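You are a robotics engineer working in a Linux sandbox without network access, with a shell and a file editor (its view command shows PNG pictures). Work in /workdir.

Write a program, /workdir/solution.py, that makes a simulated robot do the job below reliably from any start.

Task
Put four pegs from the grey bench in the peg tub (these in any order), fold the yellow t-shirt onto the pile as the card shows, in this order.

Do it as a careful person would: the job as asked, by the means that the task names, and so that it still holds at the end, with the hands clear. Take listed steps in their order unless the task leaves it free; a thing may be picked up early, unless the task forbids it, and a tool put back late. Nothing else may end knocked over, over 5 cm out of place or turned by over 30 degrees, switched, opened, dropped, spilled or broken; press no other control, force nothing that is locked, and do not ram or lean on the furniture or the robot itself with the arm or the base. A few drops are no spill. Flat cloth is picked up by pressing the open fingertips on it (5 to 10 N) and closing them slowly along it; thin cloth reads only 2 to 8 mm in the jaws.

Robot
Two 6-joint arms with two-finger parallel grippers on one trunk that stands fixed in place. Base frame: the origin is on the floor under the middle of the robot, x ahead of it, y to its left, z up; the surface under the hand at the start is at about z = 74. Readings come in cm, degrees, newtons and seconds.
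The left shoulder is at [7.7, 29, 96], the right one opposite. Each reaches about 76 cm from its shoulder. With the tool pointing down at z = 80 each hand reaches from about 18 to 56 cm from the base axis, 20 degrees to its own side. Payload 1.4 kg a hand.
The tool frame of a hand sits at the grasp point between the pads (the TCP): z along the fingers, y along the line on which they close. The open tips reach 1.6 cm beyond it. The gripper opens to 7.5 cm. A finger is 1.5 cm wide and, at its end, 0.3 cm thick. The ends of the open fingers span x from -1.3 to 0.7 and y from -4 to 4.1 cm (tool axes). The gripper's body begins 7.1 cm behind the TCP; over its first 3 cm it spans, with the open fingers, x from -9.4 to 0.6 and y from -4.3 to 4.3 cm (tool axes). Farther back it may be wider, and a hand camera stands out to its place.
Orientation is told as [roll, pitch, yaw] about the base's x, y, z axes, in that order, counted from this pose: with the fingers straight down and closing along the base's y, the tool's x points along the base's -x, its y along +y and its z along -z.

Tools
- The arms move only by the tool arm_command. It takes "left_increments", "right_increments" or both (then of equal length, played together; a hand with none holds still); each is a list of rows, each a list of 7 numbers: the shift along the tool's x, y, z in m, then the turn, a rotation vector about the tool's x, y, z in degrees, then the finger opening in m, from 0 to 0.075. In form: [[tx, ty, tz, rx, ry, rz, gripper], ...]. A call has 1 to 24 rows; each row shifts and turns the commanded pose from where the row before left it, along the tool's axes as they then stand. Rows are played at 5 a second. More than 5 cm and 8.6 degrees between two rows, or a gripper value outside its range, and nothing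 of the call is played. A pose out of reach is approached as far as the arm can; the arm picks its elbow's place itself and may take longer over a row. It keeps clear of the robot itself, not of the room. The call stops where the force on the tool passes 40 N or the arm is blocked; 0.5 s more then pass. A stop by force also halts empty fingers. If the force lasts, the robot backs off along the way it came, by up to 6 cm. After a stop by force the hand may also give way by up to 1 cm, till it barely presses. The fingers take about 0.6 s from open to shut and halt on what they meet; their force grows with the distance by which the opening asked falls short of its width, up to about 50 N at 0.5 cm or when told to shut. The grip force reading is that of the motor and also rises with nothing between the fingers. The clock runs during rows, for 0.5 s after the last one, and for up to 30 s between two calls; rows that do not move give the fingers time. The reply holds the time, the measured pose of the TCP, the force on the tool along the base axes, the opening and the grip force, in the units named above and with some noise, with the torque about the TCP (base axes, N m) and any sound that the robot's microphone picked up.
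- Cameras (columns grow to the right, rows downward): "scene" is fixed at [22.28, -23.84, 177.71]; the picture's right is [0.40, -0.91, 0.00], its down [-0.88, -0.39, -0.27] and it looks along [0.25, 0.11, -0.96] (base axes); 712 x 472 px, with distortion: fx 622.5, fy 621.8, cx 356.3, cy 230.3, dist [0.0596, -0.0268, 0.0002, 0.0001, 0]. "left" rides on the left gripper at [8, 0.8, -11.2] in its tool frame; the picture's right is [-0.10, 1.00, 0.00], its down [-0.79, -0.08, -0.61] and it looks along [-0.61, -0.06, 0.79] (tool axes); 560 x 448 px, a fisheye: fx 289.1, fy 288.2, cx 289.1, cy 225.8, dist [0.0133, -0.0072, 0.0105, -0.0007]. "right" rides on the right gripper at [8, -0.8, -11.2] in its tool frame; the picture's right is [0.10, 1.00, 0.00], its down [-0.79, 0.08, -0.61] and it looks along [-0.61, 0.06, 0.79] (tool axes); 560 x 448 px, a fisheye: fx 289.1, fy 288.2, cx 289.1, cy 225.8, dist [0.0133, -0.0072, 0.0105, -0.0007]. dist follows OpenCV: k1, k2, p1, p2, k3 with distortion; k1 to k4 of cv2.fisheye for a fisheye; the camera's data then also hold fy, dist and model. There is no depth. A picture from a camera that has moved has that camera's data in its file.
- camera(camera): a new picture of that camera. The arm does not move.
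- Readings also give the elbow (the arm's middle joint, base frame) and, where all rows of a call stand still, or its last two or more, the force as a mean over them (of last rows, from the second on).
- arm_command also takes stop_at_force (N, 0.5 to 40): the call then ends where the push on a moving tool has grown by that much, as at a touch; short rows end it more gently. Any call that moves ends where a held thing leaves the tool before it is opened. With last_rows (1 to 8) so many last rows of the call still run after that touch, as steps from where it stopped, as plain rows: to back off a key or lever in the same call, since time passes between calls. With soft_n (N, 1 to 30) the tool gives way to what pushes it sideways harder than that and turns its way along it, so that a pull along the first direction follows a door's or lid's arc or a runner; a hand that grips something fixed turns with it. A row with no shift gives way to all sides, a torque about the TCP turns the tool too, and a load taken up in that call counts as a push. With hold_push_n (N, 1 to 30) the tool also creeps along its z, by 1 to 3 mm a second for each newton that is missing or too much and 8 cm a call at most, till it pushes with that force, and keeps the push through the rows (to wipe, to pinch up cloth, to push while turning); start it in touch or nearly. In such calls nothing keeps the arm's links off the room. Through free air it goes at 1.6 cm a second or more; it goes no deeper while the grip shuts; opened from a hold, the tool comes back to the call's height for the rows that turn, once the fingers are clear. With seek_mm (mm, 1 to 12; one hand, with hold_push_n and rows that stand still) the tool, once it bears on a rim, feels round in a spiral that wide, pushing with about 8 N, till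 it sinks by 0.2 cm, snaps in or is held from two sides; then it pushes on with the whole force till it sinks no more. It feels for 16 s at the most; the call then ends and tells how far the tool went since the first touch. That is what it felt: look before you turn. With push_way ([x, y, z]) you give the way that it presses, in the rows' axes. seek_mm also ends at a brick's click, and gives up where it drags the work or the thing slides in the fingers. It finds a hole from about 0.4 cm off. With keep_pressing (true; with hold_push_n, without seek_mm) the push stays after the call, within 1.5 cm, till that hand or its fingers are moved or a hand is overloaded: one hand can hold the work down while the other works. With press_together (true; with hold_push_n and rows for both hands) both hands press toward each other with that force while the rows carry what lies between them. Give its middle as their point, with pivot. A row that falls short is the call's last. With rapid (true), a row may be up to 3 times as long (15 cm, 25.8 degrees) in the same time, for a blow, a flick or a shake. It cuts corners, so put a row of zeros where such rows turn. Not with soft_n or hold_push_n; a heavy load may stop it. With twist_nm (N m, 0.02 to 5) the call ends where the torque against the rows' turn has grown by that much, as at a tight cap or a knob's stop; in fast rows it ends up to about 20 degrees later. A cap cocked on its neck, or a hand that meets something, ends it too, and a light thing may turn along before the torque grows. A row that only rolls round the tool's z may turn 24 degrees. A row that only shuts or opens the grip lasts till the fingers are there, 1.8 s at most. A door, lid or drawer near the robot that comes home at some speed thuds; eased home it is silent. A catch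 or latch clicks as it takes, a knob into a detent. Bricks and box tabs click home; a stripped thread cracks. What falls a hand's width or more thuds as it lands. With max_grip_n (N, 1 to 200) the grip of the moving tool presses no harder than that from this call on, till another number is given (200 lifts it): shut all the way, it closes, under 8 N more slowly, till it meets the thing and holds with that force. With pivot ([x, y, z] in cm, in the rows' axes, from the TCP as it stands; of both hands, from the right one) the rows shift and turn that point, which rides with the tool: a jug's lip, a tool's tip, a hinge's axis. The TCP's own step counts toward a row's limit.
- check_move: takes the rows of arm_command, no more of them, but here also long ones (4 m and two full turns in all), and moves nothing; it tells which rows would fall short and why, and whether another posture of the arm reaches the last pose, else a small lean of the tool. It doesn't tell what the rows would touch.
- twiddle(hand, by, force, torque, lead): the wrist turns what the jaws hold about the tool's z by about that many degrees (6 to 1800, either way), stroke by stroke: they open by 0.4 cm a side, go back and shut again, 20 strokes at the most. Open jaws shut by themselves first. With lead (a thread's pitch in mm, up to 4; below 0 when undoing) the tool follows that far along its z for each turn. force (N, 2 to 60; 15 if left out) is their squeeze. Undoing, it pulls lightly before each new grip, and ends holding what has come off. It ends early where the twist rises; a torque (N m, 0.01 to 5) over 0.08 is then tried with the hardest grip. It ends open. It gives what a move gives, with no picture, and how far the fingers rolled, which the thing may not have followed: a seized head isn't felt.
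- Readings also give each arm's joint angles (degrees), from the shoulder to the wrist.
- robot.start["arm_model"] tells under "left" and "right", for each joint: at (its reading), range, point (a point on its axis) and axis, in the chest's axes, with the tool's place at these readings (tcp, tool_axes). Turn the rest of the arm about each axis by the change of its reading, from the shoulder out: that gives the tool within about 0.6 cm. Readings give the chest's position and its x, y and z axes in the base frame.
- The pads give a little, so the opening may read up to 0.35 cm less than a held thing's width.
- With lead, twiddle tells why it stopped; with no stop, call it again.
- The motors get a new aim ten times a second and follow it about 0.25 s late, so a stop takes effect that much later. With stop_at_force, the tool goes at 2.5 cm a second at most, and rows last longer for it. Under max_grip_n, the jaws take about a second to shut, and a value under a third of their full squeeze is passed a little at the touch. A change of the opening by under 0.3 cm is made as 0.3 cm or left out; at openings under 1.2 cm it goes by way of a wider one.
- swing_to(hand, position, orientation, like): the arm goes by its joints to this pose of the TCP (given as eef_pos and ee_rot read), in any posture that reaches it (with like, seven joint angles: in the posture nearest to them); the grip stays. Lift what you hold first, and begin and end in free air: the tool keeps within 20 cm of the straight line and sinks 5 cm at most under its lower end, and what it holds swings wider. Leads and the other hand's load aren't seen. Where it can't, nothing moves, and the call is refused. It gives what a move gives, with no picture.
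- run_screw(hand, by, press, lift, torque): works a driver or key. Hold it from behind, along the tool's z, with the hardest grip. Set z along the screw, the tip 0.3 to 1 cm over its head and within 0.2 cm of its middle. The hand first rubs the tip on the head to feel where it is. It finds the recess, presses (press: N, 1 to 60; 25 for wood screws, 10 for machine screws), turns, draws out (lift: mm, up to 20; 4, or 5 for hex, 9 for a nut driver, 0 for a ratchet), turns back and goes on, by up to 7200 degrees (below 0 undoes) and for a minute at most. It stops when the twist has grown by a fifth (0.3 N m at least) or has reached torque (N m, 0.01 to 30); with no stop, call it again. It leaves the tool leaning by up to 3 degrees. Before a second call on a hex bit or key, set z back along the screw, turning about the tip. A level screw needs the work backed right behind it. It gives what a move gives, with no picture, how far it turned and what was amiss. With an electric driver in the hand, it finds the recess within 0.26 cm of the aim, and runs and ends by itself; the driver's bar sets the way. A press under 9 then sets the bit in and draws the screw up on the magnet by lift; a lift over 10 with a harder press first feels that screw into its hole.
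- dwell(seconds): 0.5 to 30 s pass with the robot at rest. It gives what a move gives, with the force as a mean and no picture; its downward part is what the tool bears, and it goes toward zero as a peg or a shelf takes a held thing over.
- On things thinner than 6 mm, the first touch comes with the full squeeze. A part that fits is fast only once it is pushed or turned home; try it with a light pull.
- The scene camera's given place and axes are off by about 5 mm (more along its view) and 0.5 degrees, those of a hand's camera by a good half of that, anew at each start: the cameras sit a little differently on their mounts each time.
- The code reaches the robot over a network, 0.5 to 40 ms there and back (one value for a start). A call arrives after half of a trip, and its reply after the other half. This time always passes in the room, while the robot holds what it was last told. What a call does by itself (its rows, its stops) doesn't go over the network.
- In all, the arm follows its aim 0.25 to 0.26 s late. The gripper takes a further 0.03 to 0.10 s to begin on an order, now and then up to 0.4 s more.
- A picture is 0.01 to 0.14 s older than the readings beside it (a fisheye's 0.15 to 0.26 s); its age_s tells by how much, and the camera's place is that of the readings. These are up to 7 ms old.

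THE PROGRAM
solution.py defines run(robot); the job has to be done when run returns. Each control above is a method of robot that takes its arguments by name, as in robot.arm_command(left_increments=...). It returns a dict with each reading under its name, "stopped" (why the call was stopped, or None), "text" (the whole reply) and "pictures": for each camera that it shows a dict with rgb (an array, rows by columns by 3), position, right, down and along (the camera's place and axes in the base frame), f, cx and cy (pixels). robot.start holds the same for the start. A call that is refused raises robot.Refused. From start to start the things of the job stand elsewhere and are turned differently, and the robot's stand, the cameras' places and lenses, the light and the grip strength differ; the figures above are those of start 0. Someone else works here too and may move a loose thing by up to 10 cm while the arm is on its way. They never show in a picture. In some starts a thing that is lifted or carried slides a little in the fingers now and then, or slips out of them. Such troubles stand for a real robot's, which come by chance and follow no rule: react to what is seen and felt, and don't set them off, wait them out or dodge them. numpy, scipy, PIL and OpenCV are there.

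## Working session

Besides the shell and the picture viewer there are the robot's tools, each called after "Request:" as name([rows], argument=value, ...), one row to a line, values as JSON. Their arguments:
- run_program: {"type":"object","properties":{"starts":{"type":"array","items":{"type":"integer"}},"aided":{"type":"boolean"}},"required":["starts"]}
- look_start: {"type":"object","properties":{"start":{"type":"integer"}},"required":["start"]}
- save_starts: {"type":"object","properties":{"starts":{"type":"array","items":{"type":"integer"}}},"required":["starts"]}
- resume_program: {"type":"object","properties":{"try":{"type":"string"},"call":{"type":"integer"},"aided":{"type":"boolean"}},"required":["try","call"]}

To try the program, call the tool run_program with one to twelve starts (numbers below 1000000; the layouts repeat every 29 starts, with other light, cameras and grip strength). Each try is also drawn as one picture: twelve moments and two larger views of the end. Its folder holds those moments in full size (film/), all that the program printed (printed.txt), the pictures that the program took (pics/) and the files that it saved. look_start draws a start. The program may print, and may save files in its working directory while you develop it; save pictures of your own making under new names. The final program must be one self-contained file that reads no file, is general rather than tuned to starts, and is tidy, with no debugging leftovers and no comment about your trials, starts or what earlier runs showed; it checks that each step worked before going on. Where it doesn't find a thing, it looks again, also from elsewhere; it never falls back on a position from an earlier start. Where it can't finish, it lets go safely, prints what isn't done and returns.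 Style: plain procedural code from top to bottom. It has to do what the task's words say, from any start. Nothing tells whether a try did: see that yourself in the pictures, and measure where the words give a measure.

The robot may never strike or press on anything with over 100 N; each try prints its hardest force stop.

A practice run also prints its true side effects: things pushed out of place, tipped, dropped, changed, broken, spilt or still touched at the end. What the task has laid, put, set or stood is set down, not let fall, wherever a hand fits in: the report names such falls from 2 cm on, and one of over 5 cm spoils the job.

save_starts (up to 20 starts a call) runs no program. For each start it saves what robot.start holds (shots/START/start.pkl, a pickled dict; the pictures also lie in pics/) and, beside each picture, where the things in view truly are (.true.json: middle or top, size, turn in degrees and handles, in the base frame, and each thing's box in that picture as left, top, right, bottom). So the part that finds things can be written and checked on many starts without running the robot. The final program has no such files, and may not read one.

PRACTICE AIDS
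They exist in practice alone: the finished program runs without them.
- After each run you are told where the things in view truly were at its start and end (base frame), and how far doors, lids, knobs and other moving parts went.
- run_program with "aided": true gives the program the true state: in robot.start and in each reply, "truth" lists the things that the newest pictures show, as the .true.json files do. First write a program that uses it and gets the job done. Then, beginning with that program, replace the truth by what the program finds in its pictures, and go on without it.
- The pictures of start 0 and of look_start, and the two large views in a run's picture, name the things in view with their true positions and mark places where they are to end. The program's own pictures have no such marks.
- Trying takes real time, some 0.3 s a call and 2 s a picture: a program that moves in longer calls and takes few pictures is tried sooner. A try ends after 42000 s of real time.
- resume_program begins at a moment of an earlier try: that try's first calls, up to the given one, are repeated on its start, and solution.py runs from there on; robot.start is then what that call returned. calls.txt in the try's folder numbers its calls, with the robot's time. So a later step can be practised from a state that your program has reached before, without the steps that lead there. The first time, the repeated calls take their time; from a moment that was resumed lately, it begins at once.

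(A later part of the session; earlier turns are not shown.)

```bash
cd /workdir; cat dev/mk.sh dev/hooks.py dev/hooks2.py dev/z1.py dev/fake.py dev/cl.py dev/tops.py dev/maps.py dev/off.py; ls runs | tail -40
```

```text
#!/bin/bash
# mk.sh [extra dev files...] : src/*.py + hooks + extras -> solution.py
cd /workdir; cat src/*.py dev/hooks.py $(for e in "$@"; do echo dev/$e.py; done) > solution.py; python3 -c "import ast;ast.parse(open('solution.py').read())"; date


import time, pickle, zlib, traceback
T0 = time.time()
CALLS = [0]
LIMIT = 7500


def log(*a):
    with open('log.txt', 'a') as f:
        print(f"{CALLS[0]}:{state['reply'].get('time', 0):.0f}/{time.time()-T0:.0f}", *[str(np.round(x, 1).tolist()).replace(', ', ',') if isinstance(x, (np.ndarray, np.floating, float)) else x for x in a], file=f)


def true(name):
    return [t for t in state.get('truth') or state['reply'].get('truth') or [] if t['name'] == name]


def keep(colours):
    state['kept'] = n = state.get('kept', 0) + 1
    t = (true('yellow t-shirt') or [{}])[0]
    log('seen', n, 'area', int(state['shirt'].sum() * CELL ** 2), t.get('lies_open'), t.get('top_z'))
    with open(f'top{n:02d}.pkl', 'wb') as f:
        f.write(zlib.compress(pickle.dumps((np.clip(np.exp(colours) * 130, 0, 255).astype(np.uint8), state['shirt'], t, CALLS[0]))))


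def checkpoint(name):
    log('checkpoint', name)
    with open(f'ck_{name}.pkl', 'wb') as f:
        f.write(zlib.compress(pickle.dumps({k: (v.astype(np.float16) if k == 'card' else v) for k, v in state.items() if k not in ('robot', 'reply', 'views', 'heights', 'free', 'free_of_tub', 'obstacles')})))


class Counted:
    def __init__(s, robot): s.r = robot; s.start = robot.start; s.Refused = robot.Refused
    def __getattr__(s, name):
        def call(**k):
            CALLS[0] += 1
            if time.time() - T0 > LIMIT: raise TimeoutError
            return getattr(s.r, name)(**k)
        return call


def tell(tag):
    log(tag, *[(n[7:11], np.round(t['centre'], 1).tolist(), t.get('yaw'), t.get('top_z'), t.get('corners')) for n in ('folded green t-shirt', 'folded blue t-shirt', 'yellow t-shirt') for t in true(n)])


def restore(robot, path):
    robot = Counted(robot)
    robot.start = dict(robot.start, pictures=pickle.load(open('/workdir/shots/0/start.pkl', 'rb'))['pictures'])
    wake(robot)
    saved = pickle.loads(zlib.decompress(open(path, 'rb').read()))
    state.update({k: v for k, v in saved.items() if k not in ('aim', 'opening', 'kept', 'truth')}); state['card'] = state['card'].astype(float); state['heap'] = 0
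    map_things()
    row = lambda h: [[0, 0, -0.01, 0, 0, 0, round(state['opening'][h] / 100, 4) * (width(h) > 1.2)]] * 2
    state['reply'] = state['robot'].arm_command(left_increments=row('left'), right_increments=row('right'), stop_at_force=0.5)
    log('resync', state['reply']['stopped'])
    state['aim'] = {hand: read_pose(hand) for hand in HANDS}
    state['opening'] = {h: min(width(h), 7.5) * (width(h) > 1.2) for h in HANDS}
    log('lag', lag('left'), lag('right'))


def keep_views():
    state['robot'].camera(camera='scene')
    state['robot'].camera(camera='right')


def side_view(hand, target, far=22, height=81):
    """a low picture of a place, for my own eyes"""
    park(OTHER[hand])
    facing = bearing(hand, target)
    for tilt in (100, 90, 80, 70, 60):
        for z in (height, height + 3, height + 6):
            axes = tool(facing + 180, tilt, facing)
            for ax in (tool(facing + 90, tilt, facing), tool(facing - 90, tilt, facing), tool(facing, tilt - 20)):
                joints = solve(hand, at(target - far * unit(facing), z), ax)
                if leeway(hand, joints) > 0.5:
                    travel({hand: joints}, opening=0, rest=2); snapshot(hand); log('side view', tilt, z, joints); return
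    log('no side view')


def run(robot):
    restore(robot, '/workdir/runs/030_start124/ck_flat.pkl')
    try:
        see_shirt()
        hem, collar = middle_line(*state["spread"], {1: BREADTH / 2, -1: BREADTH / 2})
        hem, collar = fold_sides(hem, collar)
        checkpoint("sides")
        fold_hem(hem, collar)
        see_shirt(BENCH + 1.2)
        fold, collar, breadth = find_fold(hem + ends(hem, collar, np.zeros(1))[0] * unit(collar), collar)
        log("packet", fold, collar, breadth, edges(fold, collar, np.arange(1, 24, 3.0)), ends(fold, collar, np.arange(-8, 9, 4.0)))
        checkpoint("hem")
        fetch_pile(fold, collar)
        checkpoint("docked")
        off = put_on_pile(fold, collar)
        checkpoint("pile")
        for _ in range(3):
            stations = np.arange(-10, 11.0)
            e = edges(state["pile"][:2], state["pile"][2], stations); log('stack edges', e[:, ::2])
            out = abs(e - np.mean(e[:, 2:8])) * (e != 0)
            k, i = np.unravel_index(out.argmax(), out.shape)
            if out.max() < 9.7: break
            tuck_in(2 * k - 1, stations[out[k] > out.max() - 0.8].mean(), abs(e[k, i]))
            log('off', see_stack() - state["pile"])
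    except Exception:
        log(traceback.format_exc())
"""Dry run of solution.py against a kinematic stand-in with a painted bench, to catch coding errors."""
import sys,os,pickle,importlib.util,numpy as np,cv2
sys.path.insert(0,'/workdir/dev')
import util
from scipy.spatial.transform import Rotation as Rot
spec=importlib.util.spec_from_file_location('sol','/workdir/solution.py'); S=importlib.util.module_from_spec(spec); spec.loader.exec_module(S)
D=np.diag([-1.,1,-1]); G=S.GRID
HALF=[(0,15.5),(27,15.5),(26,19),(34,24),(41,15.5),(44,5),(42,0)]; TEE=np.array(HALF+[(a,-b) for a,b in HALF[-2::-1]],float)
def poly(im,P,col):
    r,c=S.cell(P); cv2.fillPoly(im,[np.stack([c,r],1)],col)
def rect(a,b): return np.array([[a,b],[a,-b],[-a,-b],[-a,b]])/2
class Fake:
    class Refused(Exception): pass
    def __init__(s,i):
        s.start=pickle.load(open(f'/workdir/shots/{i}/start.pkl','rb')); T=util.truth(i); s.start['truth']=T; s.r=dict(s.start); s.t=0
        s.P={h:[np.array(s.r[h+'_eef_pos']),Rot.from_euler('xyz',s.r[h+'_ee_rot'],degrees=True).as_matrix()@D] for h in S.HANDS}
        s.mount={h:((s.start['pictures'][h]['position']-p)@R,R.T@S.frame_of(s.start['pictures'][h])) for h,(p,R) in s.P.items()}
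        s.bench,s.card,s.pile,c=pickle.load(open(f'/workdir/tmp/map{i}.pkl','rb'))
        s.pegs=[[np.array(t['centre'][:2]),t['yaw']] for t in T if t['name']=='peg']; s.tub=np.array([t for t in T if t['name']=='peg tub'][0]['centre'][:2])
        s.shirt=S.placed(np.array([[10,2],[4,10],[-8,8],[-10,-5],[2,-11.]]),c,0); s.held={}; s.from_={}; s.mask=None; s.on=None; s.n=0; s.print=None
        p=s.start['pictures']['left']; u,v=np.meshgrid(np.arange(560),np.arange(448)); s.rays={}
        for h in S.HANDS:
            p=s.start['pictures'][h]; a=(u-p['cx'])/p['f']; b=(v-p['cy'])/p['fy']; d=np.hypot(a,b)+1e-9; t=d.copy()
            for _ in range(4): t=d/np.polyval([*p['dist'][::-1],1],t*t)
            s.rays[h]=np.stack([np.sin(t)*a/d,np.sin(t)*b/d,np.cos(t)],-1)
    def reply(s):
        for h,(p,R) in s.P.items():
            q=p.copy(); q[2]=max(q[2],(77.5 if S.norm(p[:2]-s.pile[0])<10 else 74)+S.tip_drop(R,3.5))
            if len(s.held)==2:
                d=p-s.P[S.OTHER[h]][0]; q-=d/S.norm(d)*max(0,S.norm(d)-s.span)*0.4
            s.r[h+'_eef_pos']=list(map(float,q.round(2))); s.r[h+'_ee_rot']=list(map(float,Rot.from_matrix(R@D).as_euler('xyz',degrees=True)))
        s.r['time']=round(s.t,1); s.r['text']=''; s.r['stopped']=None; return dict(s.r)
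    def arm_command(s,**k):
        let=[]; took=[]
        for h in S.HANDS:
            rows=k.get(h+'_increments')
            if rows is None: continue
            assert 1<=len(rows)<=24; m=3 if k.get('rapid') else 1
            for r in rows:
                assert np.linalg.norm(r[:3])<=0.05*m and np.linalg.norm(r[3:6])<=8.6*m and 0<=r[6]<=0.075,r
                p,R=s.P[h]; s.P[h]=[p+R@np.array(r[:3])*100,R@Rot.from_rotvec(r[3:6],degrees=True).as_matrix()]
                q,Q=s.P[h]
                if max(p[2],q[2])<80.5 and S.norm(p[:2]-s.pile[0])<(13 if s.on else 6) and r[6]>0.07 and q[2]<p[2]+.5:
                    s.pile=[s.pile[0]+0.9*(q-p)[:2],s.pile[1]+0.8*S.wrap(S.heading(Q[:,1])-S.heading(R[:,1]))]
            p=s.P[h][0]; n=len(rows)
            if r[6]==0 and h not in s.held and p[2]<81 and s.r[h+'_width']>0:
                near=[k for k,g in enumerate(s.pegs) if S.norm(g[0]-p[:2])<3]
                if near: s.pegs.pop(near[0]); s.held[h]=('peg',1.6)
                elif S.norm(s.tub-p[:2])<7: s.held[h]=('tub',.3,s.tub-p[:2])
                else: s.held[h]=('cloth',.3); s.span=25 if s.n>=3 else 44; s.from_[h]=p[:2].copy()
            if r[6]>0 and h in s.held:
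                what=s.held.pop(h)
                if what[0]=='tub': s.tub=p[:2]+what[2]
                if what[0]=='cloth': let.append(p[:2]); took.append(s.from_[h])
            s.r[h+'_width']=s.held[h][1] if h in s.held else r[6]*100
            if len(rows)>5: s.way=s.P[h][0][:2]-s.last if hasattr(s,'last') else np.array([1.,0]); s.last=s.P[h][0][:2]
        if let and s.mask is not None:
            a,b=np.mean(took,0),np.mean(let,0)
            if S.norm(b-s.pile[0])<12 and len(let)==2: s.on=(0.8,-0.5); s.mask[:]=False
            else:
                u=(b-a)/S.norm(b-a); m=(a+b)/2+u*(1.2 if len(let)==1 else 0); d=(G-m)@u
                part=s.mask&(d<0)&(abs((G-a)@np.array([-u[1],u[0]]))<17)
                s.mask=S.closed((s.mask&~part)|part[S.cell(G-2*d[...,None]*u)],1)
        elif let:
            s.n+=1+(s.n==1); m=np.mean(let,0); a=S.heading(-s.way); s.print=None
            if len(let)==2: a=S.heading(let[0]-let[1])+90; a+=180*(S.unit(a)@s.way>0)
            s.shirt=S.placed({1:np.array([[-2,0],[20,6],[46,0],[20,-6.]]),3:np.array([[-2,23],[4,15.5],[34,15.5],[34,-15.5],[4,-15.5],[-2,-23.]])}.get(s.n,TEE-(1.5,0)),m,a)
            if 0: s.print=S.placed(rect(3,10)+(11,0),m,a)
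            if s.n>3 and len(let)==2:
                im=np.zeros(G.shape[:2],np.uint8); poly(im,s.shirt,1); s.mask=im>0
            if s.n>3 and abs(S.unit(a)[0])<.5: s.shirt=S.placed(rect(22,31)+(9.5,0),m,a)
        s.t+=n*0.2+0.5; return s.reply()
    def camera(s,camera):
        h=camera.replace('scene','left'); p,R=s.P[h]; pos=p+R@s.mount[h][0]; F=R@s.mount[h][1]; w=s.rays[h]@F.T; out=None
        for z in (74,75,76.2,77.5,79):
            im=np.zeros(G.shape[:2]+(3,),np.uint8)
            if z==74:
                im[:]=(130,105,90); im[s.bench]=125; im[s.card>0]=215
                if s.mask is None: poly(im,s.shirt,(190,150,50))
                else: im[s.mask]=(190,150,50)
                if s.print is not None: poly(im,s.print,(70,90,150))
            if z==75:
                for c,a in s.pegs: poly(im,S.placed(rect(7.4,1.6),c,a),(190,155,120))
            if z==76.2: im[S.norm(G-s.tub)<5.6]=(160,35,30)
            if z==77.5: poly(im,S.placed(rect(22,18),*s.pile[:2]),(60,115,90)); poly(im,S.placed(rect(6,6)-(4,0),*s.pile[:2]),(200,200,200))
            if z==79 and s.on: poly(im,S.placed(rect(22,18)+s.on,*s.pile[:2]),(190,150,50))
            P=pos+w*((z-pos[2])/np.minimum(w[...,2],-1e-3))[...,None]
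            v=cv2.remap(im,((75-P[...,1])*4).astype(np.float32),((100-P[...,0])*4).astype(np.float32),cv2.INTER_NEAREST)
            out=v if out is None else np.where(v.any(-1)[...,None],v,out)
        return {'pictures':{h:dict(s.start['pictures'][h],rgb=out,position=pos,right=F[:,0],down=F[:,1],along=F[:,2])},'truth':s.start['truth']}
    def dwell(s,seconds): s.t+=seconds; return s.reply()
if __name__=='__main__':
    i=sys.argv[1]; os.makedirs(f'/workdir/tmp/f{i}',exist_ok=True); os.chdir(f'/workdir/tmp/f{i}'); open('log.txt','w')
    f=Fake(int(i)); S.run(f); print(i,round(f.t))
"""compact cloth log: cl.py run starts"""
import sys,re
for st in sys.argv[2:]:
    t=open(f'/workdir/runs/{sys.argv[1]}_start{st}/log.txt').read().split('checkpoint pegs')[-1]; out=f'== {st}'
    for l in t.split('\n'):
        m=re.match(r'(\d+):\d+/(\d+) (.*)',l)
        if not m:
            if 'Error' in l or 'Trouble:' in l: out+=' '+l[-70:]
            continue
        s=m[3]
        if s.startswith('seen'): out+=f'\n{s.split()[1]}@{m[1]}/{m[2]} a{s.split()[3]}'
        elif not re.match('press|span|creep|STOP|lay two 40 |hem 0|Traceback|pile|carry',s): out+=' | '+re.sub(r'(\.\d)\d+',r'\1',s)[:75]
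    print(out)
"""tops.py run starts... : contact sheet of kept top views"""
from off import *
run=sys.argv[1]; rows=[]; N=int(os.environ.get('N',10)); S=float(os.environ.get('S',.5)); F=int(os.environ.get('F',0))
for st in sys.argv[2:]:
    ims=[]
    for f in sorted(glob.glob(f'runs/{run}_start{st}/top*.pkl'))[F:F+N]:
        im,m,t,call=pickle.loads(zlib.decompress(open(f,'rb').read())); im=im.copy()
        im[abs(depth(m))<.2]=(0,255,255)
        if t.get('own_corners'):
            for c,p in zip('HHSSN',t['own_corners']+[t['neck']]): cv2.putText(im,c,tuple((px(p)+(-7,7)).tolist()),0,.75,(255,0,0),2)
        im=im[80:350,150:450].copy(); cv2.putText(im,f'{st}/{f[-6:-4]}:{call}',(2,22),0,.8,(255,255,255),2); ims.append(cv2.resize(im,None,fx=S,fy=S,interpolation=cv2.INTER_AREA))
    rows+=ims+[np.zeros((int(round(270*S)),int(300*S),3),np.uint8)]*(N-len(ims))
save(rows,N)
from off import *
def layout(k,name='known'):
    st=87+k
    run=[r for r in ('029','028','027') if os.path.exists(f'/workdir/runs/{r}_start{st}/ck_{name}.pkl')][0]
    load_ck(run,st,name)
    f=f'/workdir/tmp/card{k}.pkl'
    if not os.path.exists(f):
        import off
        c,q=[a.astype(np.float32) for a in pickle.load(open(f'/workdir/tmp/mos{k}.pkl','rb'))]
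        real=off.mosaic; off.mosaic=lambda v,z:(c,q); old=state['bench']; learn_bench(None); off.mosaic=real
        pickle.dump((state['card'].astype(np.float16),(state['bench']|old)&(state['card']==0)),open(f,'wb'))
    card,state['bench']=pickle.load(open(f,'rb')); state['card']=card.astype(float); state['home']=state['tub']; map_things()
def picture(k):
    im=np.zeros(GRID_X.shape+(3,),np.uint8); im[state['bench']]=110; im[state['card']>0]=220; im[state['shirt']]=(200,160,40)
    im[(state['obstacles']<0)&(state['card']==0)]=(40,140,80); im[norm(GRID-state['tub'])<TUB_RADIUS]=(200,30,30); im[on_plate(GRID)]=(30,30,90)
    for h in HANDS: im[abs(norm(GRID-BASE[h][:2])-64)<.25]=(0,255,255)
    cv2.putText(im,str(k),(120,90),0,1.6,(255,255,255),3)
    return im
def poly(im,P,col,closed=True): cv2.polylines(im,[px(P)],closed,col,3)
def rect(a,b): return np.array([[a,b],[a,-b],[-a,-b],[-a,b]])/2
if __name__=='__main__':
    ims=[]
    for k in range(29):
        layout(k); ims.append(picture(k)[30:450,60:])
    save(ims,5,scale=.52)
"""offline access to src/*"""
import sys,glob,pickle,time,types; sys.path.insert(0,'/workdir/dev')
import util
for f in sorted(glob.glob('/workdir/src/*.py')): exec(compile(open(f).read(),f,'exec'))
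QUIET=[0]
def log(*a):
    if not QUIET[0]: print(*[np.round(x, 1).tolist() if isinstance(x, (np.ndarray, np.floating, float)) else x for x in a])
def boot(st): wake(types.SimpleNamespace(start=pickle.load(open(f'/workdir/shots/{st%29}/start.pkl','rb'))))
def views10(st):
    import an10
    boot(st); V,pegs=an10.load(st); out=[]
    for h,tag,cam,rj,aj,oj in V:
        if tag=='quick': continue
        place,frame=state['mount'][h]; axes=frame_of(cam)@frame.T
        out.append(dict(cam,hand=h,tag=tag,motors=solve(h,cam['position']-axes@place,axes,limited=False),hidden=SHUT_FINGERS,other=oj))
    return out,pegs
def show(colours): return np.clip(np.exp(colours)*130,0,255).astype(np.uint8)
def px(xy):
    r,c=cell(np.asarray(xy,float)[...,:2]); return np.stack([c,r],-1).astype(np.int32)
def save(ims,n,name='s',scale=1):
    im=util.grid(ims,n)
    if scale!=1: im=cv2.resize(im,None,fx=scale,fy=scale,interpolation=cv2.INTER_AREA)
    cv2.imwrite(f'/workdir/tmp/{name}.png',im[...,::-1])
import zlib,os,re
def load_run(run,st):
    """views of a run with pictures, state offsets set from log"""
    d=f'/workdir/runs/{run}_start{st}'; boot(st)
    V=pickle.load(open(d+'/views.pkl','rb')); F=sorted((f for f in glob.glob(d+'/pics/*.png') if not os.path.basename(f).startswith('000')),key=lambda f:int(os.path.basename(f).split('_')[0]))
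    assert len(V)==len(F),(len(V),len(F))
    import json
    for h in HANDS:
        p=json.load(open(d+f'/pics/000_{h}.json')); p={k:np.array(v) if isinstance(v,list) else v for k,v in p.items()}
    F=[f for v,f in zip(V,F) if v]; V=[v for v in V if v]
    for v,f in zip(V,F): v['rgb']=cv2.imread(f)[...,::-1].copy(); v['call']=int(os.path.basename(f).split('_')[0])-1
    m=re.search(r'(\d+):.*calibrated \d+ \S+ (\[.*?\]) (\[.*?\])',open(d+'/log.txt').read())
    if m:
        x=np.array(eval(m[2])).reshape(2,9)
        for h,e in zip(HANDS,x): state['offsets'][h],state['skew'][h]=e[:6],e[6:]
        state['pile_top']=eval(m[3])[2]; state['cal_call']=int(m[1])
    for h in HANDS:
        S=[v for v in V[:14] if v['hand']==h]
        if S: learn_tint(S)
    return V
def load_ck(run,st,name='known'):
    boot(st); saved=pickle.loads(zlib.decompress(open(f'/workdir/runs/{run}_start{st}/ck_{name}.pkl','rb').read()))
    state.update({k: v for k, v in saved.items() if k not in ('aim', 'opening', 'kept', 'truth')}); state['card']=state['card'].astype(float); map_things()
027_start95
027_start96
027_start97
027_start98
028_start100
028_start101
028_start102
028_start103
028_start104
028_start105
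028_start106
028_start107
028_start88
028_start91
028_start94
028_start99
029_start101
029_start108
029_start109
029_start110
029_start111
029_start112
029_start113
029_start114
029_start115
030_start116
030_start117
030_start118
030_start121
030_start124
030_start127
030_start128
030_start129
030_start130
030_start133
030_start136
030_start144
031_start124
032_start124
033_start124
```

```bash
cd /workdir; python3 dev/cl.py 030 116 117 118 121 124 127 | cut -c1-330 | head -120; cd /workdir; N=12 S=.55 PYTHONPATH=dev python3 dev/tops.py 030 116 117 118 121 124 127
```

```text
== 116
1@216/406 a315 | strip right [48.2,4.5] -90.0 -0.6 | shifts [-0.2,-0.2,0.0] | shut 0.2
2@236/667 a460 | pair [[51.2,6.6],[42.0,-32.9]] False | shifts [0.2,0.0,0.0] [0.2,0.0,0.0] | shut 0.3 0.3 | taut 38.7 False | lay two 38.7 [31.2,2.5] -5.0 8.8
3@267/1121 a611 | pair [[31.9,19.8],[54.9,-1.7]] False | shifts [-0.2,0.2,0.0] [0.5,0.2,0.0] | shut 0.3 0.1 | taut 32.7 False | lay two 32.7 [31.2,2.5] -5.0 8.4
4@296/1470 a397 | pair [[31.4,18.2],[56.1,-2.2]] False | shifts [-0.2,0.0,0.0] [1.2,0.2,0.0] | shut 0.3 0.4 | taut 35.8 False | lay two 35.8 [31.2,2.5] -5.0 8.5
5@323/2035 a269 | strip left [47.0,-23.5] 90.0 -0.4 | shifts [0.2,0.0,0.0] | shut 0.4
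6@349/2240 a494 | pair [[36.4,13.2],[46.5,-27.0]] False | shifts [-0.2,0.2,0.0] [0.2,0.0,0.0] | shut 0.5 0.4 | taut 38.0 False | lay two 38.0 [31.2,2.5] -5.0 8.7
7@377/2639 a449 | pair [[48.2,17.5],[28.1,-17.0]] False | shifts [0.0,0.2,0.0] [0.0,0.0,0.0] | shut 0.2 0.4 | taut 39.8 False | lay two 39.8 [31.2,2.5] -5.0 9.2
8@405/2958 a688 | pair [[49.8,21.5],[27.8,-17.9]] False | lay two 40.9 [31.2,2.5] -5.0 9.3 | shifts [0.0,0.5,0.0] [0.0,0.0,0.0] | shut 0.6 0.4 | taut 43.0 False | lay two 43.0 [31.2,2.5] -5.0 9.4
9@437/3331 a615 | face up False 218.2 True | shifts [-0.2,0.2,0.0] [1.0,0.5,0.0] | shut 0.5 0.5 | taut 33.5 False | lay two 33.5 [31.2,2.5] -5.0 8.7
10@472/3673 a818 | hem 1.6 | face up False 93.0 True | shifts [1.0,0.5,0.0] [-0.5,0.0,0.0] | shut 0.3 0.3 | taut 38.6 False | lay two 38.6 [31.2,2.5] -5.0 8.8
11@511/3955 a1257 | hem 1.3 | face up False 70.6 True | shifts [1.8,0.2,0.0] [-0.2,0.2,0.0] | shut 0.2 0.4 | trouble stopped in row 5 (left hand): the arm was blocked (arm near the oth | strip right [48.2,4.5] -90.0 -0.6
12@543/4300 a546 | pair [[51.0,5.2],[51.5,-35.2]] False | shifts [0.2,0.5,0.0] [0.0,-0.5,0.0] | shut 0.2 0.6 | taut 44.4 False | lay two 44.4 [31.2,2.5] -5.0 9.4
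13@581/4733 a886 | pair [[59.1,8.5],[26.3,-19.2]] False | shifts [-0.2,0.2,0.0] [-1.2,-0.2,0.0] | shut 0.3 0.3 | taut 42.7 False | lay two 42.7 [31.2,2.5] -5.0 9.4
14@619/5025 a958 | hem 2.4 | face up True 178.0 False | strip right [45.5,3.5] -90.0 -0.6 | shifts [1.5,0.2,0.0] | shut 0.3
15@644/5311 a434 | strip right [48.2,4.5] -90.0 -0.6 | shifts [0.2,-0.2,0.0] | shut 0.6 | strip right [48.2,4.5] -90.0 -0.6 | shifts [0.0,0.0,0.0] | shut 0.4
16@677/5645 a479 | strip right [48.2,4.5] -90.0 -0.6 | shifts [0.5,-0.2,0.0] | shut 0.4
17@702/5791 a414 | pair [[46.7,4.2],[55.5,-36.1]] False | shifts [0.0,0.2,0.0] [0.2,-0.8,0.0] | shut 0.7 0.5 | taut 46.1 False | lay two 46.1 [31.2,2.5] -5.0 9.7
18@741/6103 a890 | pair [[59.9,10.0],[26.5,-18.4]] False | shifts [0.0,0.0,0.0] [0.0,0.0,0.0] | shut 0.4 0.8 | taut 40.8 False | lay two 40.8 [31.2,2.5] -5.0 9.2
19@778/6285 a996 | hem 2.4 | face up True 179.6 False | strip right [45.5,3.5] -90.0 -0.6 | shifts [1.0,0.2,0.0] | shut 0.3
20@805/6467 a458 | strip right [48.2,4.5] -90.0 -0.6 | shifts [1.0,-0.5,0.0] | shut 0.4
21@827/6637 a440 | pair [[47.0,3.9],[47.2,-45.3]] False | lay two 45.1 [31.2,2.5] -5.0 9.7 | shifts [0.8,0.0,0.0] [0.0,-0.8,0.0] | shut 0.4 0.7 | taut 47.1 False | lay two 47.1 [31.2,2.5] -5.0 9.7
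22@862/6851 a815 | pair [[34.5,26.8],[54.4,-9.5]] False | shifts [-0.2,0.0,0.0] [0.8,0.0,0.0] | shut 0.4 0.3 | taut 39.8 False | lay two 39.8 [31.2,2.5] -5.0 9.2
23@895/7068 a747 | hem 2.0 | face up False 184.0 True | shifts [0.0,0.0,0.0] [1.2,0.0,0.0] | shut 0.2 0.4 | taut 28.3 True
24@934/7282 a1343 | flat [] 0 | hem 1.6 | face up True 178.7 False | strip right [45.5,3.5] -90.0 -0.6 | shifts [1.5,0.0,0.0] | shut 0.2
25@962/7371 a440 | pair [[48.4,3.9],[47.8,-42.0]] False | lay two 41.9 [31.2,2.5] -5.0 9.3 | shifts [0.2,0.5,0.0] [0.2,-0.2,0.0] | shut 0.4 0.4 | taut 49.7 False | lay two 49.7 [31.2,2.5] -5.0 9.9     if time.time() - T0 > LIMIT: raise TimeoutError TimeoutError
== 117
1@221/422 a294 | strip right [47.0,3.5] -90.0 -0.6 | shifts [0.0,0.0,0.0] | shut 0.1
2@242/736 a286 | strip right [47.0,3.5] -90.0 -0.6 | shifts [0.2,-0.5,0.0] | shut 0.4
3@263/986 a491 | pair [[47.7,4.9],[37.8,-34.3]] False | shifts [0.2,0.2,0.0] [0.0,0.0,0.0] | shut 0.4 0.7 | taut 37.5 False | lay two 37.5 [28.8,-6.0] 0.0 6.8
4@288/1442 a517 | pair [[27.7,11.0],[50.8,-15.7]] False | shifts [0.0,-0.8,0.0] [0.2,-0.2,0.0] | shut 0.7 0.3 | taut 39.8 False | lay two 39.8 [28.8,-6.0] 0.0 7.1
5@318/1976 a612 | pair [[27.8,13.6],[49.4,-12.8]] False | shifts [0.0,0.0,0.0] [0.2,-0.2,0.0] | shut 0.6 0.5 | taut 38.9 False | lay two 38.9 [28.8,-6.0] 0.0 7.0
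6@348/2500 a369 | pair [[41.2,3.2],[28.5,-28.5]] False | shifts [0.0,0.0,0.0] [0.0,-0.2,0.0] | shut 0.3 0.4 | taut 42.7 False | lay two 42.7 [28.8,-6.0] 0.0 7.5
7@385/2840 a679 | pair [[28.0,16.4],[49.0,-17.4]] False | shifts [-0.2,0.0,0.0] [0.2,0.0,0.0] | shut 0.7 0.3 | taut 46.9 False | lay two 46.9 [28.0,-1.8] 0.0 7.3
8@425/3240 a894 | hem 2.2 | face up False 181.5 True | shifts [0.8,0.2,0.0] [1.0,-0.5,0.0] | shut 0.2 0.2 | taut 32.7 False | lay two 32.7 [29.0,0.0] -5.0 6.5
9@462/3447 a1036 | pair [[27.5,-17.6],[56.7,-21.7]] False | shifts [0.0,-0.5,0.0] [0.0,-0.2,0.0] | shut 0.2 0.2 | taut 40.7 False | lay two 40.7 [28.8,-6.0] 0.0 7.3
10@502/3705 a1154 | pair [[28.1,13.0],[66.5,-6.3]] False | shifts [-0.2,0.5,0.0] [0.5,0.0,0.0] | shut 0.3 0.2 | taut 46.9 False | lay two 46.9 [28.0,-1.8] 0.0 7.3
11@536/3961 a883 | pair [[55.2,10.2],[29.8,-24.7]] False | shifts [0.5,-0.2,0.0] [0.0,0.0,0.0] | shut 0.0 0.6 | shut 0.4 0.6 | taut 44.9 False | lay two 44.9 [28.0,-1.8] 0.0 7.4
12@577/4550 a844 | hem 2.7 | face up False 174.7 True | shifts [0.8,0.0,0.0] [0.8,-0.2,0.0] | shut 0.3 0.3 | taut 28.6 True
13@610/4866 a1239 | flat [] 0 | checkpoint flat | flap right 1 2.5 14.8 8.0 10.0 0 14.2 | shifts [0.2,-0.2,0.0] | shut 0.3
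14@638/4986 a1098 | edges [[-13.5,-14.2,-14.0,-14.2,-15.5,-18.2,-10.0],[7.5,8.5,10.0,11.8,20.0, | flap right 1 32 16.9 7.2 14.8 45 8.6 | shifts [0.2,0.0,0.0] | shut 0.2
15@667/5140 a962 | edges [[-15.0,-15.5,-15.5,-15.5,-16.0,-18.8,-13.2],[6.0,7.0,8.0,8.5,8.5,8.5 | flap left -1 2.5 14.9 8.0 10.0 0 23.3 | shifts [-0.8,0.5,0.0] | shut 0.3
16@687/5262 a835 | edges [[-7.8,-9.5,-11.5,-13.8,-16.5,-19.2,-10.5],[6.0,7.0,8.0,8.5,8.8,8.2,7 | first 8.5 | flap right -1 32 18.4 7.0 18.2 45 5.8 | shifts [0.2,-0.2,0.0] | shut 0.3
17@707/5402 a655 | edges [[-7.5,-9.8,-9.2,-8.8,-8.0,-7.8,-6.2],[6.0,7.0,8.0,8.5,8.8,8.5,7.2]] | checkpoint sides | hem fold [-5.0,6.2] [[63.4,-0.4],[64.9,-11.5]] 0.0 True True | shifts [1.2,1.2,0.0] [0.8,-0.5,0.0] | shut 0.2 0.2
18@728/5576 a357 | packet [45.1,-5.8] 181.1 19.2 [[-10.0,-9.8,-9.5,-8.8,-8.2,-7.5,-6.2,-0.0],[ | checkpoint hem | dock [44.5,-28.2] 0.0 49.7 | dragged right [48.6,-72.1] [-1.3,13.9] [1.6,-1.7,0.9] | slid ('gree', [49.9, -60.4, 77.1], -91.0, None, None) ('blue', [49.7, -61.4 | dragged right [49.0,-59.6] [-2.0,13.9] [1.4,-1.9,0.8]
19@775/5832 a346 | stack ('gree', [47.2, -36.2, 77.1], -88.0, None, None) ('blue', [47.2, -37. | off [-0.3,-0.8,-3.6,-0.1,2.9] | checkpoint pile | pushed right [24.7,54.7,82.5,51.1,110.5,-67.4] 260.6 [-0.5,-14.0,-13.0,0.0,
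20@786/5869 a356 | stack ('gree', [46.3, -50.8, 77.1], -101.0, None, None) ('blue', [46.5, -50 | pushed right [4.8,54.6,82.8,51.4,110.3,-66.0] 260.6 [0.1,-14.0,8.1,0.0,0.0]
21@797/5904 a353 | stack ('gree', [44.7, -64.9, 77.1], -102.0, None, None) ('blue', [45.0, -65 | pushed right [-16.1,39.6,113.0,21.6,111.3,-105.7] 257.4 [2.2,-8.3,-11.2,0.0
22@808/5943 a329 | stack ('gree', [46.7, -73.7, 77.1], -100.0, None, None) ('blue', [47.1, -71 | pushed right [-70.7,48.2,95.0,11.8,50.0,-54.0] -9.4 [3.5,0.4,-2.0,0.0,0.0] 
23@819/5967 a329 | stack ('gree', [49.3, -73.8, 77.1], -101.0, None, None) ('blue', [49.6, -71 | rim left 0.4 [65.0,25.0] [52.3,-12.5] [3.4,70.7,41.6,60.0,98.8,-71.6]
== 118
1@334/568 a307 | strip right [41.2,-38.0] 90.0 -0.6 | shifts [0.0,0.0,0.0] | shut 0.5
2@347/979 a426 | strip right [41.2,-38.0] 90.0 -0.6 | shifts [0.0,0.0,0.0] | shut 0.3
3@361/1191 a537 | pair [[42.5,7.1],[43.7,-39.4]] False | lay two 42.5 [25.8,3.0] 0.0 0.1 | shifts [0.5,0.8,0.0] [0.0,0.0,0.0] | shut 0.2 0.4 | taut 50.7 False | lay two 50.7 [25.8,3.0] 0.0 0.1
4@400/1594 a755 | pair [[50.6,9.0],[26.7,-23.8]] False | shifts [0.0,0.0,0.0] [0.0,0.0,0.0] | shut 0.0 0.4 | shut 0.5 0.4 | taut 46.2 False | lay two 46.2 [25.8,3.0] 0.0 0.1
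5@444/2216 a854 | hem 2.9 | face up False 175.6 True | shifts [0.0,0.5,0.0] [0.2,0.0,0.0] | shut 0.0 0.3 | shut 0.5 0.3 | taut 30.4 False | lay two 30.4 [25.8,3.0] 0.0 0.1 | trouble stopped in row 11 (left hand): the arm was blocked; the commanded p | trouble letting go stopped in row 2 (left hand): the arm was blocked; the c | 
6@474/2726 a542 | pair [[46.3,7.3],[42.0,-39.2]] False | lay two 42.7 [25.8,3.0] 0.0 0.1 | trouble stopped in row 5 (left hand): the force on the tool passed its limi
7@488/2749 a557 | strip right [41.2,-38.0] 90.0 -0.6 | shifts [-0.2,0.0,0.0] | shut 0.3
8@504/2930 a589 | pair [[43.8,5.4],[42.5,-38.9]] False | lay two 41.0 [25.8,3.0] 0.0 0.1 | shifts [0.5,-0.2,0.0] [0.0,0.0,0.0] | trouble stopped in row 3 (left hand): the force on the tool passed its limi
9@530/2985 a598 | strip right [41.2,-38.0] 90.0 -0.6 | shifts [0.0,0.0,0.0] | shut 0.3
10@543/3160 a504 | pair [[46.0,4.9],[39.4,-39.7]] False | lay two 41.1 [25.8,3.0] 0.0 0.1 | shifts [0.5,-0.2,0.0] [-0.2,-0.2,0.0] | shut 0.2 0.6 | taut 43.5 False | lay two 43.5 [25.8,3.0] 0.0 0.1
11@581/3440 a757 | hem 1.1 | face up True 110.8 False | strip right [46.2,9.8] -90.0 -0.6 | shifts [-0.5,0.0,0.0] | shut 0.0 | shut 0.0 | trouble stopped in row 2 (right hand): the force on the tool passed its lim
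12@616/3614 a780 | face up True 115.1 False | strip right [46.2,9.8] -90.0 -0.6 | shifts [-0.2,0.0,0.0] | trouble stopped in row 4 (right hand): the force on the tool passed its lim
13@639/3675 a782 | face up True 115.5 False | strip right [46.2,9.8] -90.0 -0.6 | shifts [-0.2,0.0,0.0] | shut 0.2
14@660/3812 a461 | strip right [41.2,-38.0] 90.0 -0.6 | shifts [0.0,-0.2,0.0] | shut 0.6
15@674/4129 a540 | pair [[47.5,5.6],[44.2,-39.0]] False | lay two 41.4 [25.8,3.0] 0.0 0.1 | shifts [0.2,0.2,0.0] [-0.2,0.2,0.0] | shut 0.0 0.4 | shut 0.0 0.4 | shut 0.4 0.4 | taut 43.7 False | lay two 43.7 [25.8,3.0] 0.0 0.1
16@717/4586 a746 | pair [[50.2,15.2],[23.3,-17.7]] False | shifts [-0.8,0.2,0.0] [0.0,0.0,0.0] | shut 0.0 0.8 | shut 0.0 0.8 | shut 0.3 0.8 | taut 43.0 False | lay two 43.0 [25.8,3.0] 0.0 0.1
17@760/5233 a859 | hem 2.0 | face up False 170.3 True | shifts [-0.2,0.2,0.0] [0.5,0.0,0.0] | shut 0.0 0.3 | shut 0.0 0.3 | shut 0.4 0.3 | taut 26.8 True
18@810/5642 a1318 | flat [] 0 | checkpoint flat | flap right 1 2.5 15.6 8.0 10.6 0 18.5 | shifts [0.0,-0.2,0.0] | shut 0.3
19@841/5737 a1171 | edges [[-14.0,-14.8,-14.8,-15.0,-19.2,-18.8,-12.8],[7.8,8.5,9.8,11.8,17.2,1 | flap right 1 32 18.0 7.2 17.0 45 12.7 | shifts [0.0,0.0,0.0] | shut 0.4
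20@867/5845 a972 | edges [[-14.5,-15.2,-15.2,-15.2,-19.5,-18.0,-12.0],[6.8,8.0,8.5,8.5,7.5,7.2 | flap left -1 2.5 14.7 8.0 10.0 0 20.4 | shifts [-1.5,0.2,0.0] | shut 0.0 | shut 0.0 | shut 0.3
21@900/5944 a762 | edges [[-6.5,-7.0,-9.8,-11.8,-16.8,-17.0,-9.5],[5.2,6.8,7.5,7.5,6.5,6.2,6.5 | first 7.1 | flap right -1 32 15.7 8.4 10.0 45 4.0 | shifts [-0.2,0.5,0.0] | shut 0.2
22@926/6038 a664 | edges [[-6.2,-7.0,-9.5,-10.5,-12.8,-9.2,-8.0],[5.2,6.8,7.5,7.5,6.5,6.2,6.0] | checkpoint sides | hem fold [-5.5,3.4] [[65.2,4.6],[66.0,-4.3]] 0.0 False False | trouble the hem fold is out of reach <run_path>.Trouble: the shirt could not be folded
== 121
1@219/414 a320 | strip right [51.2,11.8] -90.0 -0.6 | shifts [0.0,0.0,0.0] | shut 0.2
2@240/690 a465 | strip right [51.2,11.8] -90.0 -0.6 | shifts [0.5,-0.2,0.0] | shut 0.2
3@266/940 a544 | pair [[53.5,13.8],[46.0,-30.3]] False | lay two 40.4 [34.0,-1.5] 0.0 14.4 | shifts [0.0,0.0,0.0] [-0.2,0.0,0.0] | shut 0.7 0.6 | taut 43.0 False | lay two 43.0 [34.0,-1.5] 0.0 14.4
4@302/1401 a877 | pair [[30.9,19.5],[61.2,-13.2]] False | lay two 41.1 [34.0,-1.5] 0.0 14.4 | shifts [0.0,0.0,0.0] [0.8,-0.2,0.0] | shut 0.7 0.3 | taut 45.8 False | lay two 45.8 [34.0,-1.5] 0.0 14.5
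5@339/1910 a870 | hem 2.7 | face up False 181.5 True | shifts [0.2,0.2,0.0] [0.2,-0.5,0.0] | shut 0.2 0.3 | taut 30.2 False | lay two 30.2 [34.0,-1.5] 0.0 14.3 | trouble a move fell short
6@376/2242 a1170 | hem 1.6 | face up False 2.4 False | strip left [50.0,-21.0] 95.0 -0.2 | shifts [0.0,0.0,0.0] | shut 0.4
7@403/2463 a498 | strip left [50.0,-21.0] 95.0 -0.2 | shifts [0.0,0.2,0.0] | shut 0.4
8@428/2733 a436 | strip left [50.0,-21.0] 95.0 -0.2 | shifts [-0.2,0.2,0.0] | shut 0.5
9@456/2970 a511 | strip left [50.0,-21.0] 95.0 -0.2 | shifts [0.0,0.0,0.0] | shut 0.3
10@481/3164 a549 | pair [[55.0,19.7],[48.6,-21.8]] False | shifts [0.0,0.2,0.0] [-0.2,-0.2,0.0] | shut 0.4 0.3 | taut 44.7 False | lay two 44.7 [34.0,-1.5] 0.0 14.3 | trouble a move fell short
11@520/3482 a895 | face up False 173.6 True | shifts [0.2,0.2,0.0] [0.0,-0.5,0.0] | shut 0.6 0.2 | taut 32.2 False | lay two 32.2 [34.0,-1.5] 0.0 14.4
12@558/3778 a1220 | hem 1.7 | face up False -1.3 True | shifts [0.0,0.0,0.0] [-0.2,-0.2,0.0] | shut 0.6 0.3 | taut 32.4 False | lay two 32.4 [34.0,-1.5] 0.0 14.4 | trouble a move fell short
13@598/4164 a1181 | hem 2.2 | face up False 0.9 False | strip left [50.0,-21.0] 95.0 -0.2 | shifts [0.0,0.0,0.0] | shut 0.7 | strip right [51.2,11.8] -90.0 -0.6 | shifts [-0.8,0.5,0.0] | shut 0.0 | trouble stopped in row 4 (right hand): the force on the tool passed its lim
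14@633/4401 a1170 | hem 2.5 | face up False -2.3 False | strip left [50.0,-21.0] 95.0 -0.2 | shifts [0.0,-0.2,0.0] | shut 0.8 | strip right [51.2,11.8] -90.0 -0.6 | shifts [0.0,-0.2,0.0] | shut 0.4
15@667/4817 a558 | face up False 187.9 True | shifts [0.2,0.2,0.0] [0.5,-0.2,0.0] | shut 0.2 0.3 | trouble the cloth slipped | trouble letting go stopped in row 13 (left hand): the force on the tool pas <run_path>.Trouble: a move fell short
== 124
1@210/410 a310 | strip right [37.2,-27.5] 90.0 -0.5 | shifts [-0.5,0.0,0.0] | shut 0.2
2@231/714 a361 | strip left [37.2,-27.5] 90.0 -0.5 | shifts [0.0,0.2,0.0] | shut 0.3
3@255/982 a588 | pair [[42.5,12.4],[37.0,-30.0]] False | shifts [-0.2,0.2,0.0] [-0.2,0.0,0.0] | shut 0.3 0.8 | taut 43.7 False | lay two 43.7 [25.8,1.8] 0.0 0.0
4@293/1457 a833 | pair [[53.9,12.9],[24.3,-18.0]] False | shifts [0.5,0.2,0.0] [0.0,-0.2,0.0] | shut 0.3 0.7 | taut 43.7 False | lay two 43.7 [25.8,1.8] 0.0 0.0
5@330/2021 a851 | hem 1.8 | face up False 173.8 True | shifts [0.5,0.2,0.0] [0.0,0.0,0.0] | shut 0.2 0.3 | taut 29.3 True
6@369/2330 a1273 | flat [] 0 | checkpoint flat | flap right 1 2.5 14.3 8.0 10.0 0 21.6 | shifts [-0.2,-0.5,0.0] | shut 0.2
7@401/2456 a1134 | edges [[-15.2,-14.8,-15.0,-14.5,-18.0,-18.8,-12.8],[8.0,8.5,9.0,10.2,15.5,1 | flap right 1 32 17.0 7.2 15.0 45 11.2 | shifts [-0.2,0.5,0.0] | shut 0.4
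8@422/2576 a986 | edges [[-15.5,-15.0,-15.5,-15.2,-18.8,-18.2,-14.0],[7.8,8.5,8.8,8.0,7.2,6.8 | flap left -1 2.5 15.4 8.0 10.2 0 18.9 | shifts [0.5,0.2,0.0] | shut 0.4
9@446/2743 a836 | edges [[-8.0,-8.5,-11.8,-13.5,-18.2,-18.8,-11.2],[6.8,7.8,7.8,7.5,7.0,6.5,5 | first 7.2 | flap right -1 32 18.0 8.3 14.9 45 11.3 | shifts [0.2,0.2,0.0] | shut 0.5
10@474/2908 a673 | edges [[-8.0,-8.8,-9.8,-10.0,-9.8,-9.0,-8.8],[6.8,7.8,7.8,7.5,6.8,6.0,5.0]] | checkpoint sides | hem fold [-6.1,5.8] [[66.5,8.5],[67.9,-3.4]] 0.0 True True | shifts [0.2,-0.2,0.0] [0.0,-0.2,0.0] | shut 0.3 0.3
11@495/3123 a355 | packet [47.5,1.7] 183.9 18.2 [[-9.0,-9.0,-9.2,-8.8,-8.2,-7.2,-6.8,-0.0],[8. | checkpoint hem | dock [43.8,-27.8] 0.0 27.4 | dragged right [46.2,-52.8] [-1.4,13.9] [1.0,-1.5,1.0] | slid ('gree', [46.7, -40.6, 77.1], -88.0, None, None) ('blue', [46.9, -42.2 | dragged right [45.8,-40.5] [-2.2,13.8] [-0.0,-1.9,1.2
12@535/3515 a401 | stack ('gree', [44.3, -28.8, 77.1], -89.0, None, None) ('blue', [44.4, -30. | off [0.3,-0.4,1.7,0.7,4.0] | checkpoint pile | pushed right [34.9,57.6,76.9,58.5,107.9,-53.1] 267.6 [1.6,-13.9,-2.4,0.0,0.
13@546/3579 a408 | stack ('gree', [44.9, -42.4, 77.1], -96.0, None, None) ('blue', [45.2, -42. | pushed right [18.3,46.9,98.5,44.9,109.6,-61.7] 267.6 [2.9,-10.9,5.8,0.0,0.0
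14@557/3636 a402 | stack ('gree', [46.6, -53.2, 77.1], -96.0, None, None) ('blue', [46.8, -53. | rim left 0.6 [45.5,41.9] [46.7,23.7] [13.4,25.9,124.4,20.0,92.3,103.2]
== 127
1@211/421 a297 | strip right [38.0,-23.8] 90.0 -0.5 | shifts [-0.5,0.0,0.0] | shut 0.2
2@237/713 a671 | pair [[32.5,20.8],[36.3,-22.5]] False | shifts [0.0,0.2,0.0] [-0.5,-0.2,0.0] | shut 0.2 0.6 | taut 45.5 False | lay two 45.5 [25.2,-1.8] 0.0 0.0
3@274/1155 a821 | face up False 242.9 True | shifts [0.0,0.0,0.0] [-0.2,-0.2,0.0] | shut 0.7 0.2 | taut 31.6 False | lay two 31.6 [25.2,-1.8] 0.0 0.0
4@313/1573 a1173 | hem 1.2 | face up False -3.0 True | shifts [0.0,0.0,0.0] [0.0,-0.2,0.0] | shut 0.7 0.3 | taut 29.1 True
5@346/2003 a1244 | flat [[2.0,14.0],[4.0,14.0],[6.0,14.0],[39.0,-6.0]] 0 | hem 2.0 | face up True 183.5 False | strip right [39.8,27.5] -90.0 -0.6 | shifts [0.0,0.2,0.0] | shut 0.3
6@370/2177 a503 | pair [[44.0,28.2],[30.3,-10.9]] False | shifts [0.0,0.0,0.0] [-0.2,-0.2,0.0] | shut 0.7 0.7 | taut 43.2 False | lay two 43.2 [25.2,-1.8] 0.0 0.0
7@403/2568 a653 | pair [[46.9,2.5],[23.1,-24.0]] False | shifts [0.2,0.0,0.0] [-0.2,0.0,0.0] | shut 0.4 0.8 | taut 33.6 False | lay two 33.6 [25.2,-1.8] 0.0 0.0
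8@435/2917 a891 | pair [[57.2,-10.0],[31.7,-21.6]] False | shifts [0.5,-2.0,0.0] [-0.5,-0.2,0.0] | shut 0.4 0.5 | taut 32.0 False | lay two 32.0 [25.2,-1.8] 0.0 0.0
9@473/3331 a1075 | hem 2.2 | face up True -76.6 True | shifts [0.0,0.0,0.0] [0.0,0.0,0.0] | shut 0.3 0.2 | trouble the hands cannot take the cloth that way
10@507/3436 a1134 | hem 2.2 | face up True 7.2 True | shifts [-0.5,0.0,0.0] [0.0,0.0,0.0] | shut 0.5 0.3 | taut 34.1 False | lay two 34.1 [25.2,-1.8] 0.0 0.0
11@544/3785 a1253 | hem 1.8 | face up True -73.0 True | shifts [0.2,0.0,0.0] [-0.2,0.2,0.0] | shut 0.4 0.3 | taut 28.8 True
12@583/4183 a1234 | flat [[2.0,14.0],[4.0,14.0],[6.0,14.0],[39.0,6.0],[39.0,-6.0]] 0 | hem 2.0 | face up False 186.4 True | shifts [1.0,0.2,0.0] [0.0,-0.2,0.0] | shut 0.3 0.4 | taut 29.3 True
13@622/4636 a1207 | flat [[39.0,-6.0]] 0 | hem 2.0 | face up False 185.4 True | shifts [0.8,0.0,0.0] [0.0,0.0,0.0] | shut 0.4 0.2 | taut 27.7 True
14@651/4892 a1188 | flat [[34.0,-14.0],[38.5,0.0],[39.0,6.0]] 0 | hem 1.7 | face up False 186.7 True | strip right [38.8,-23.8] 90.0 -0.5 | shifts [0.0,0.0,0.0] | shut 0.3
15@672/5038 a651 | pair [[51.4,16.5],[36.8,-24.4]] False | shifts [0.0,0.0,0.0] [-0.5,-0.2,0.0] | shut 0.3 0.3 | taut 41.0 False | lay two 41.0 [25.2,-1.8] 0.0 0.0Traceback (most recent call last):
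  File "/workdir/dev/tops.py", line 2, in <module>
    from off import *
  File "/workdir/dev/off.py", line 3, in <module>
    import util
  File "/workdir/dev/util.py", line 1, in <module>
    import cv2, numpy as np, pickle, json
ModuleNotFoundError: No module named 'cv2'
```

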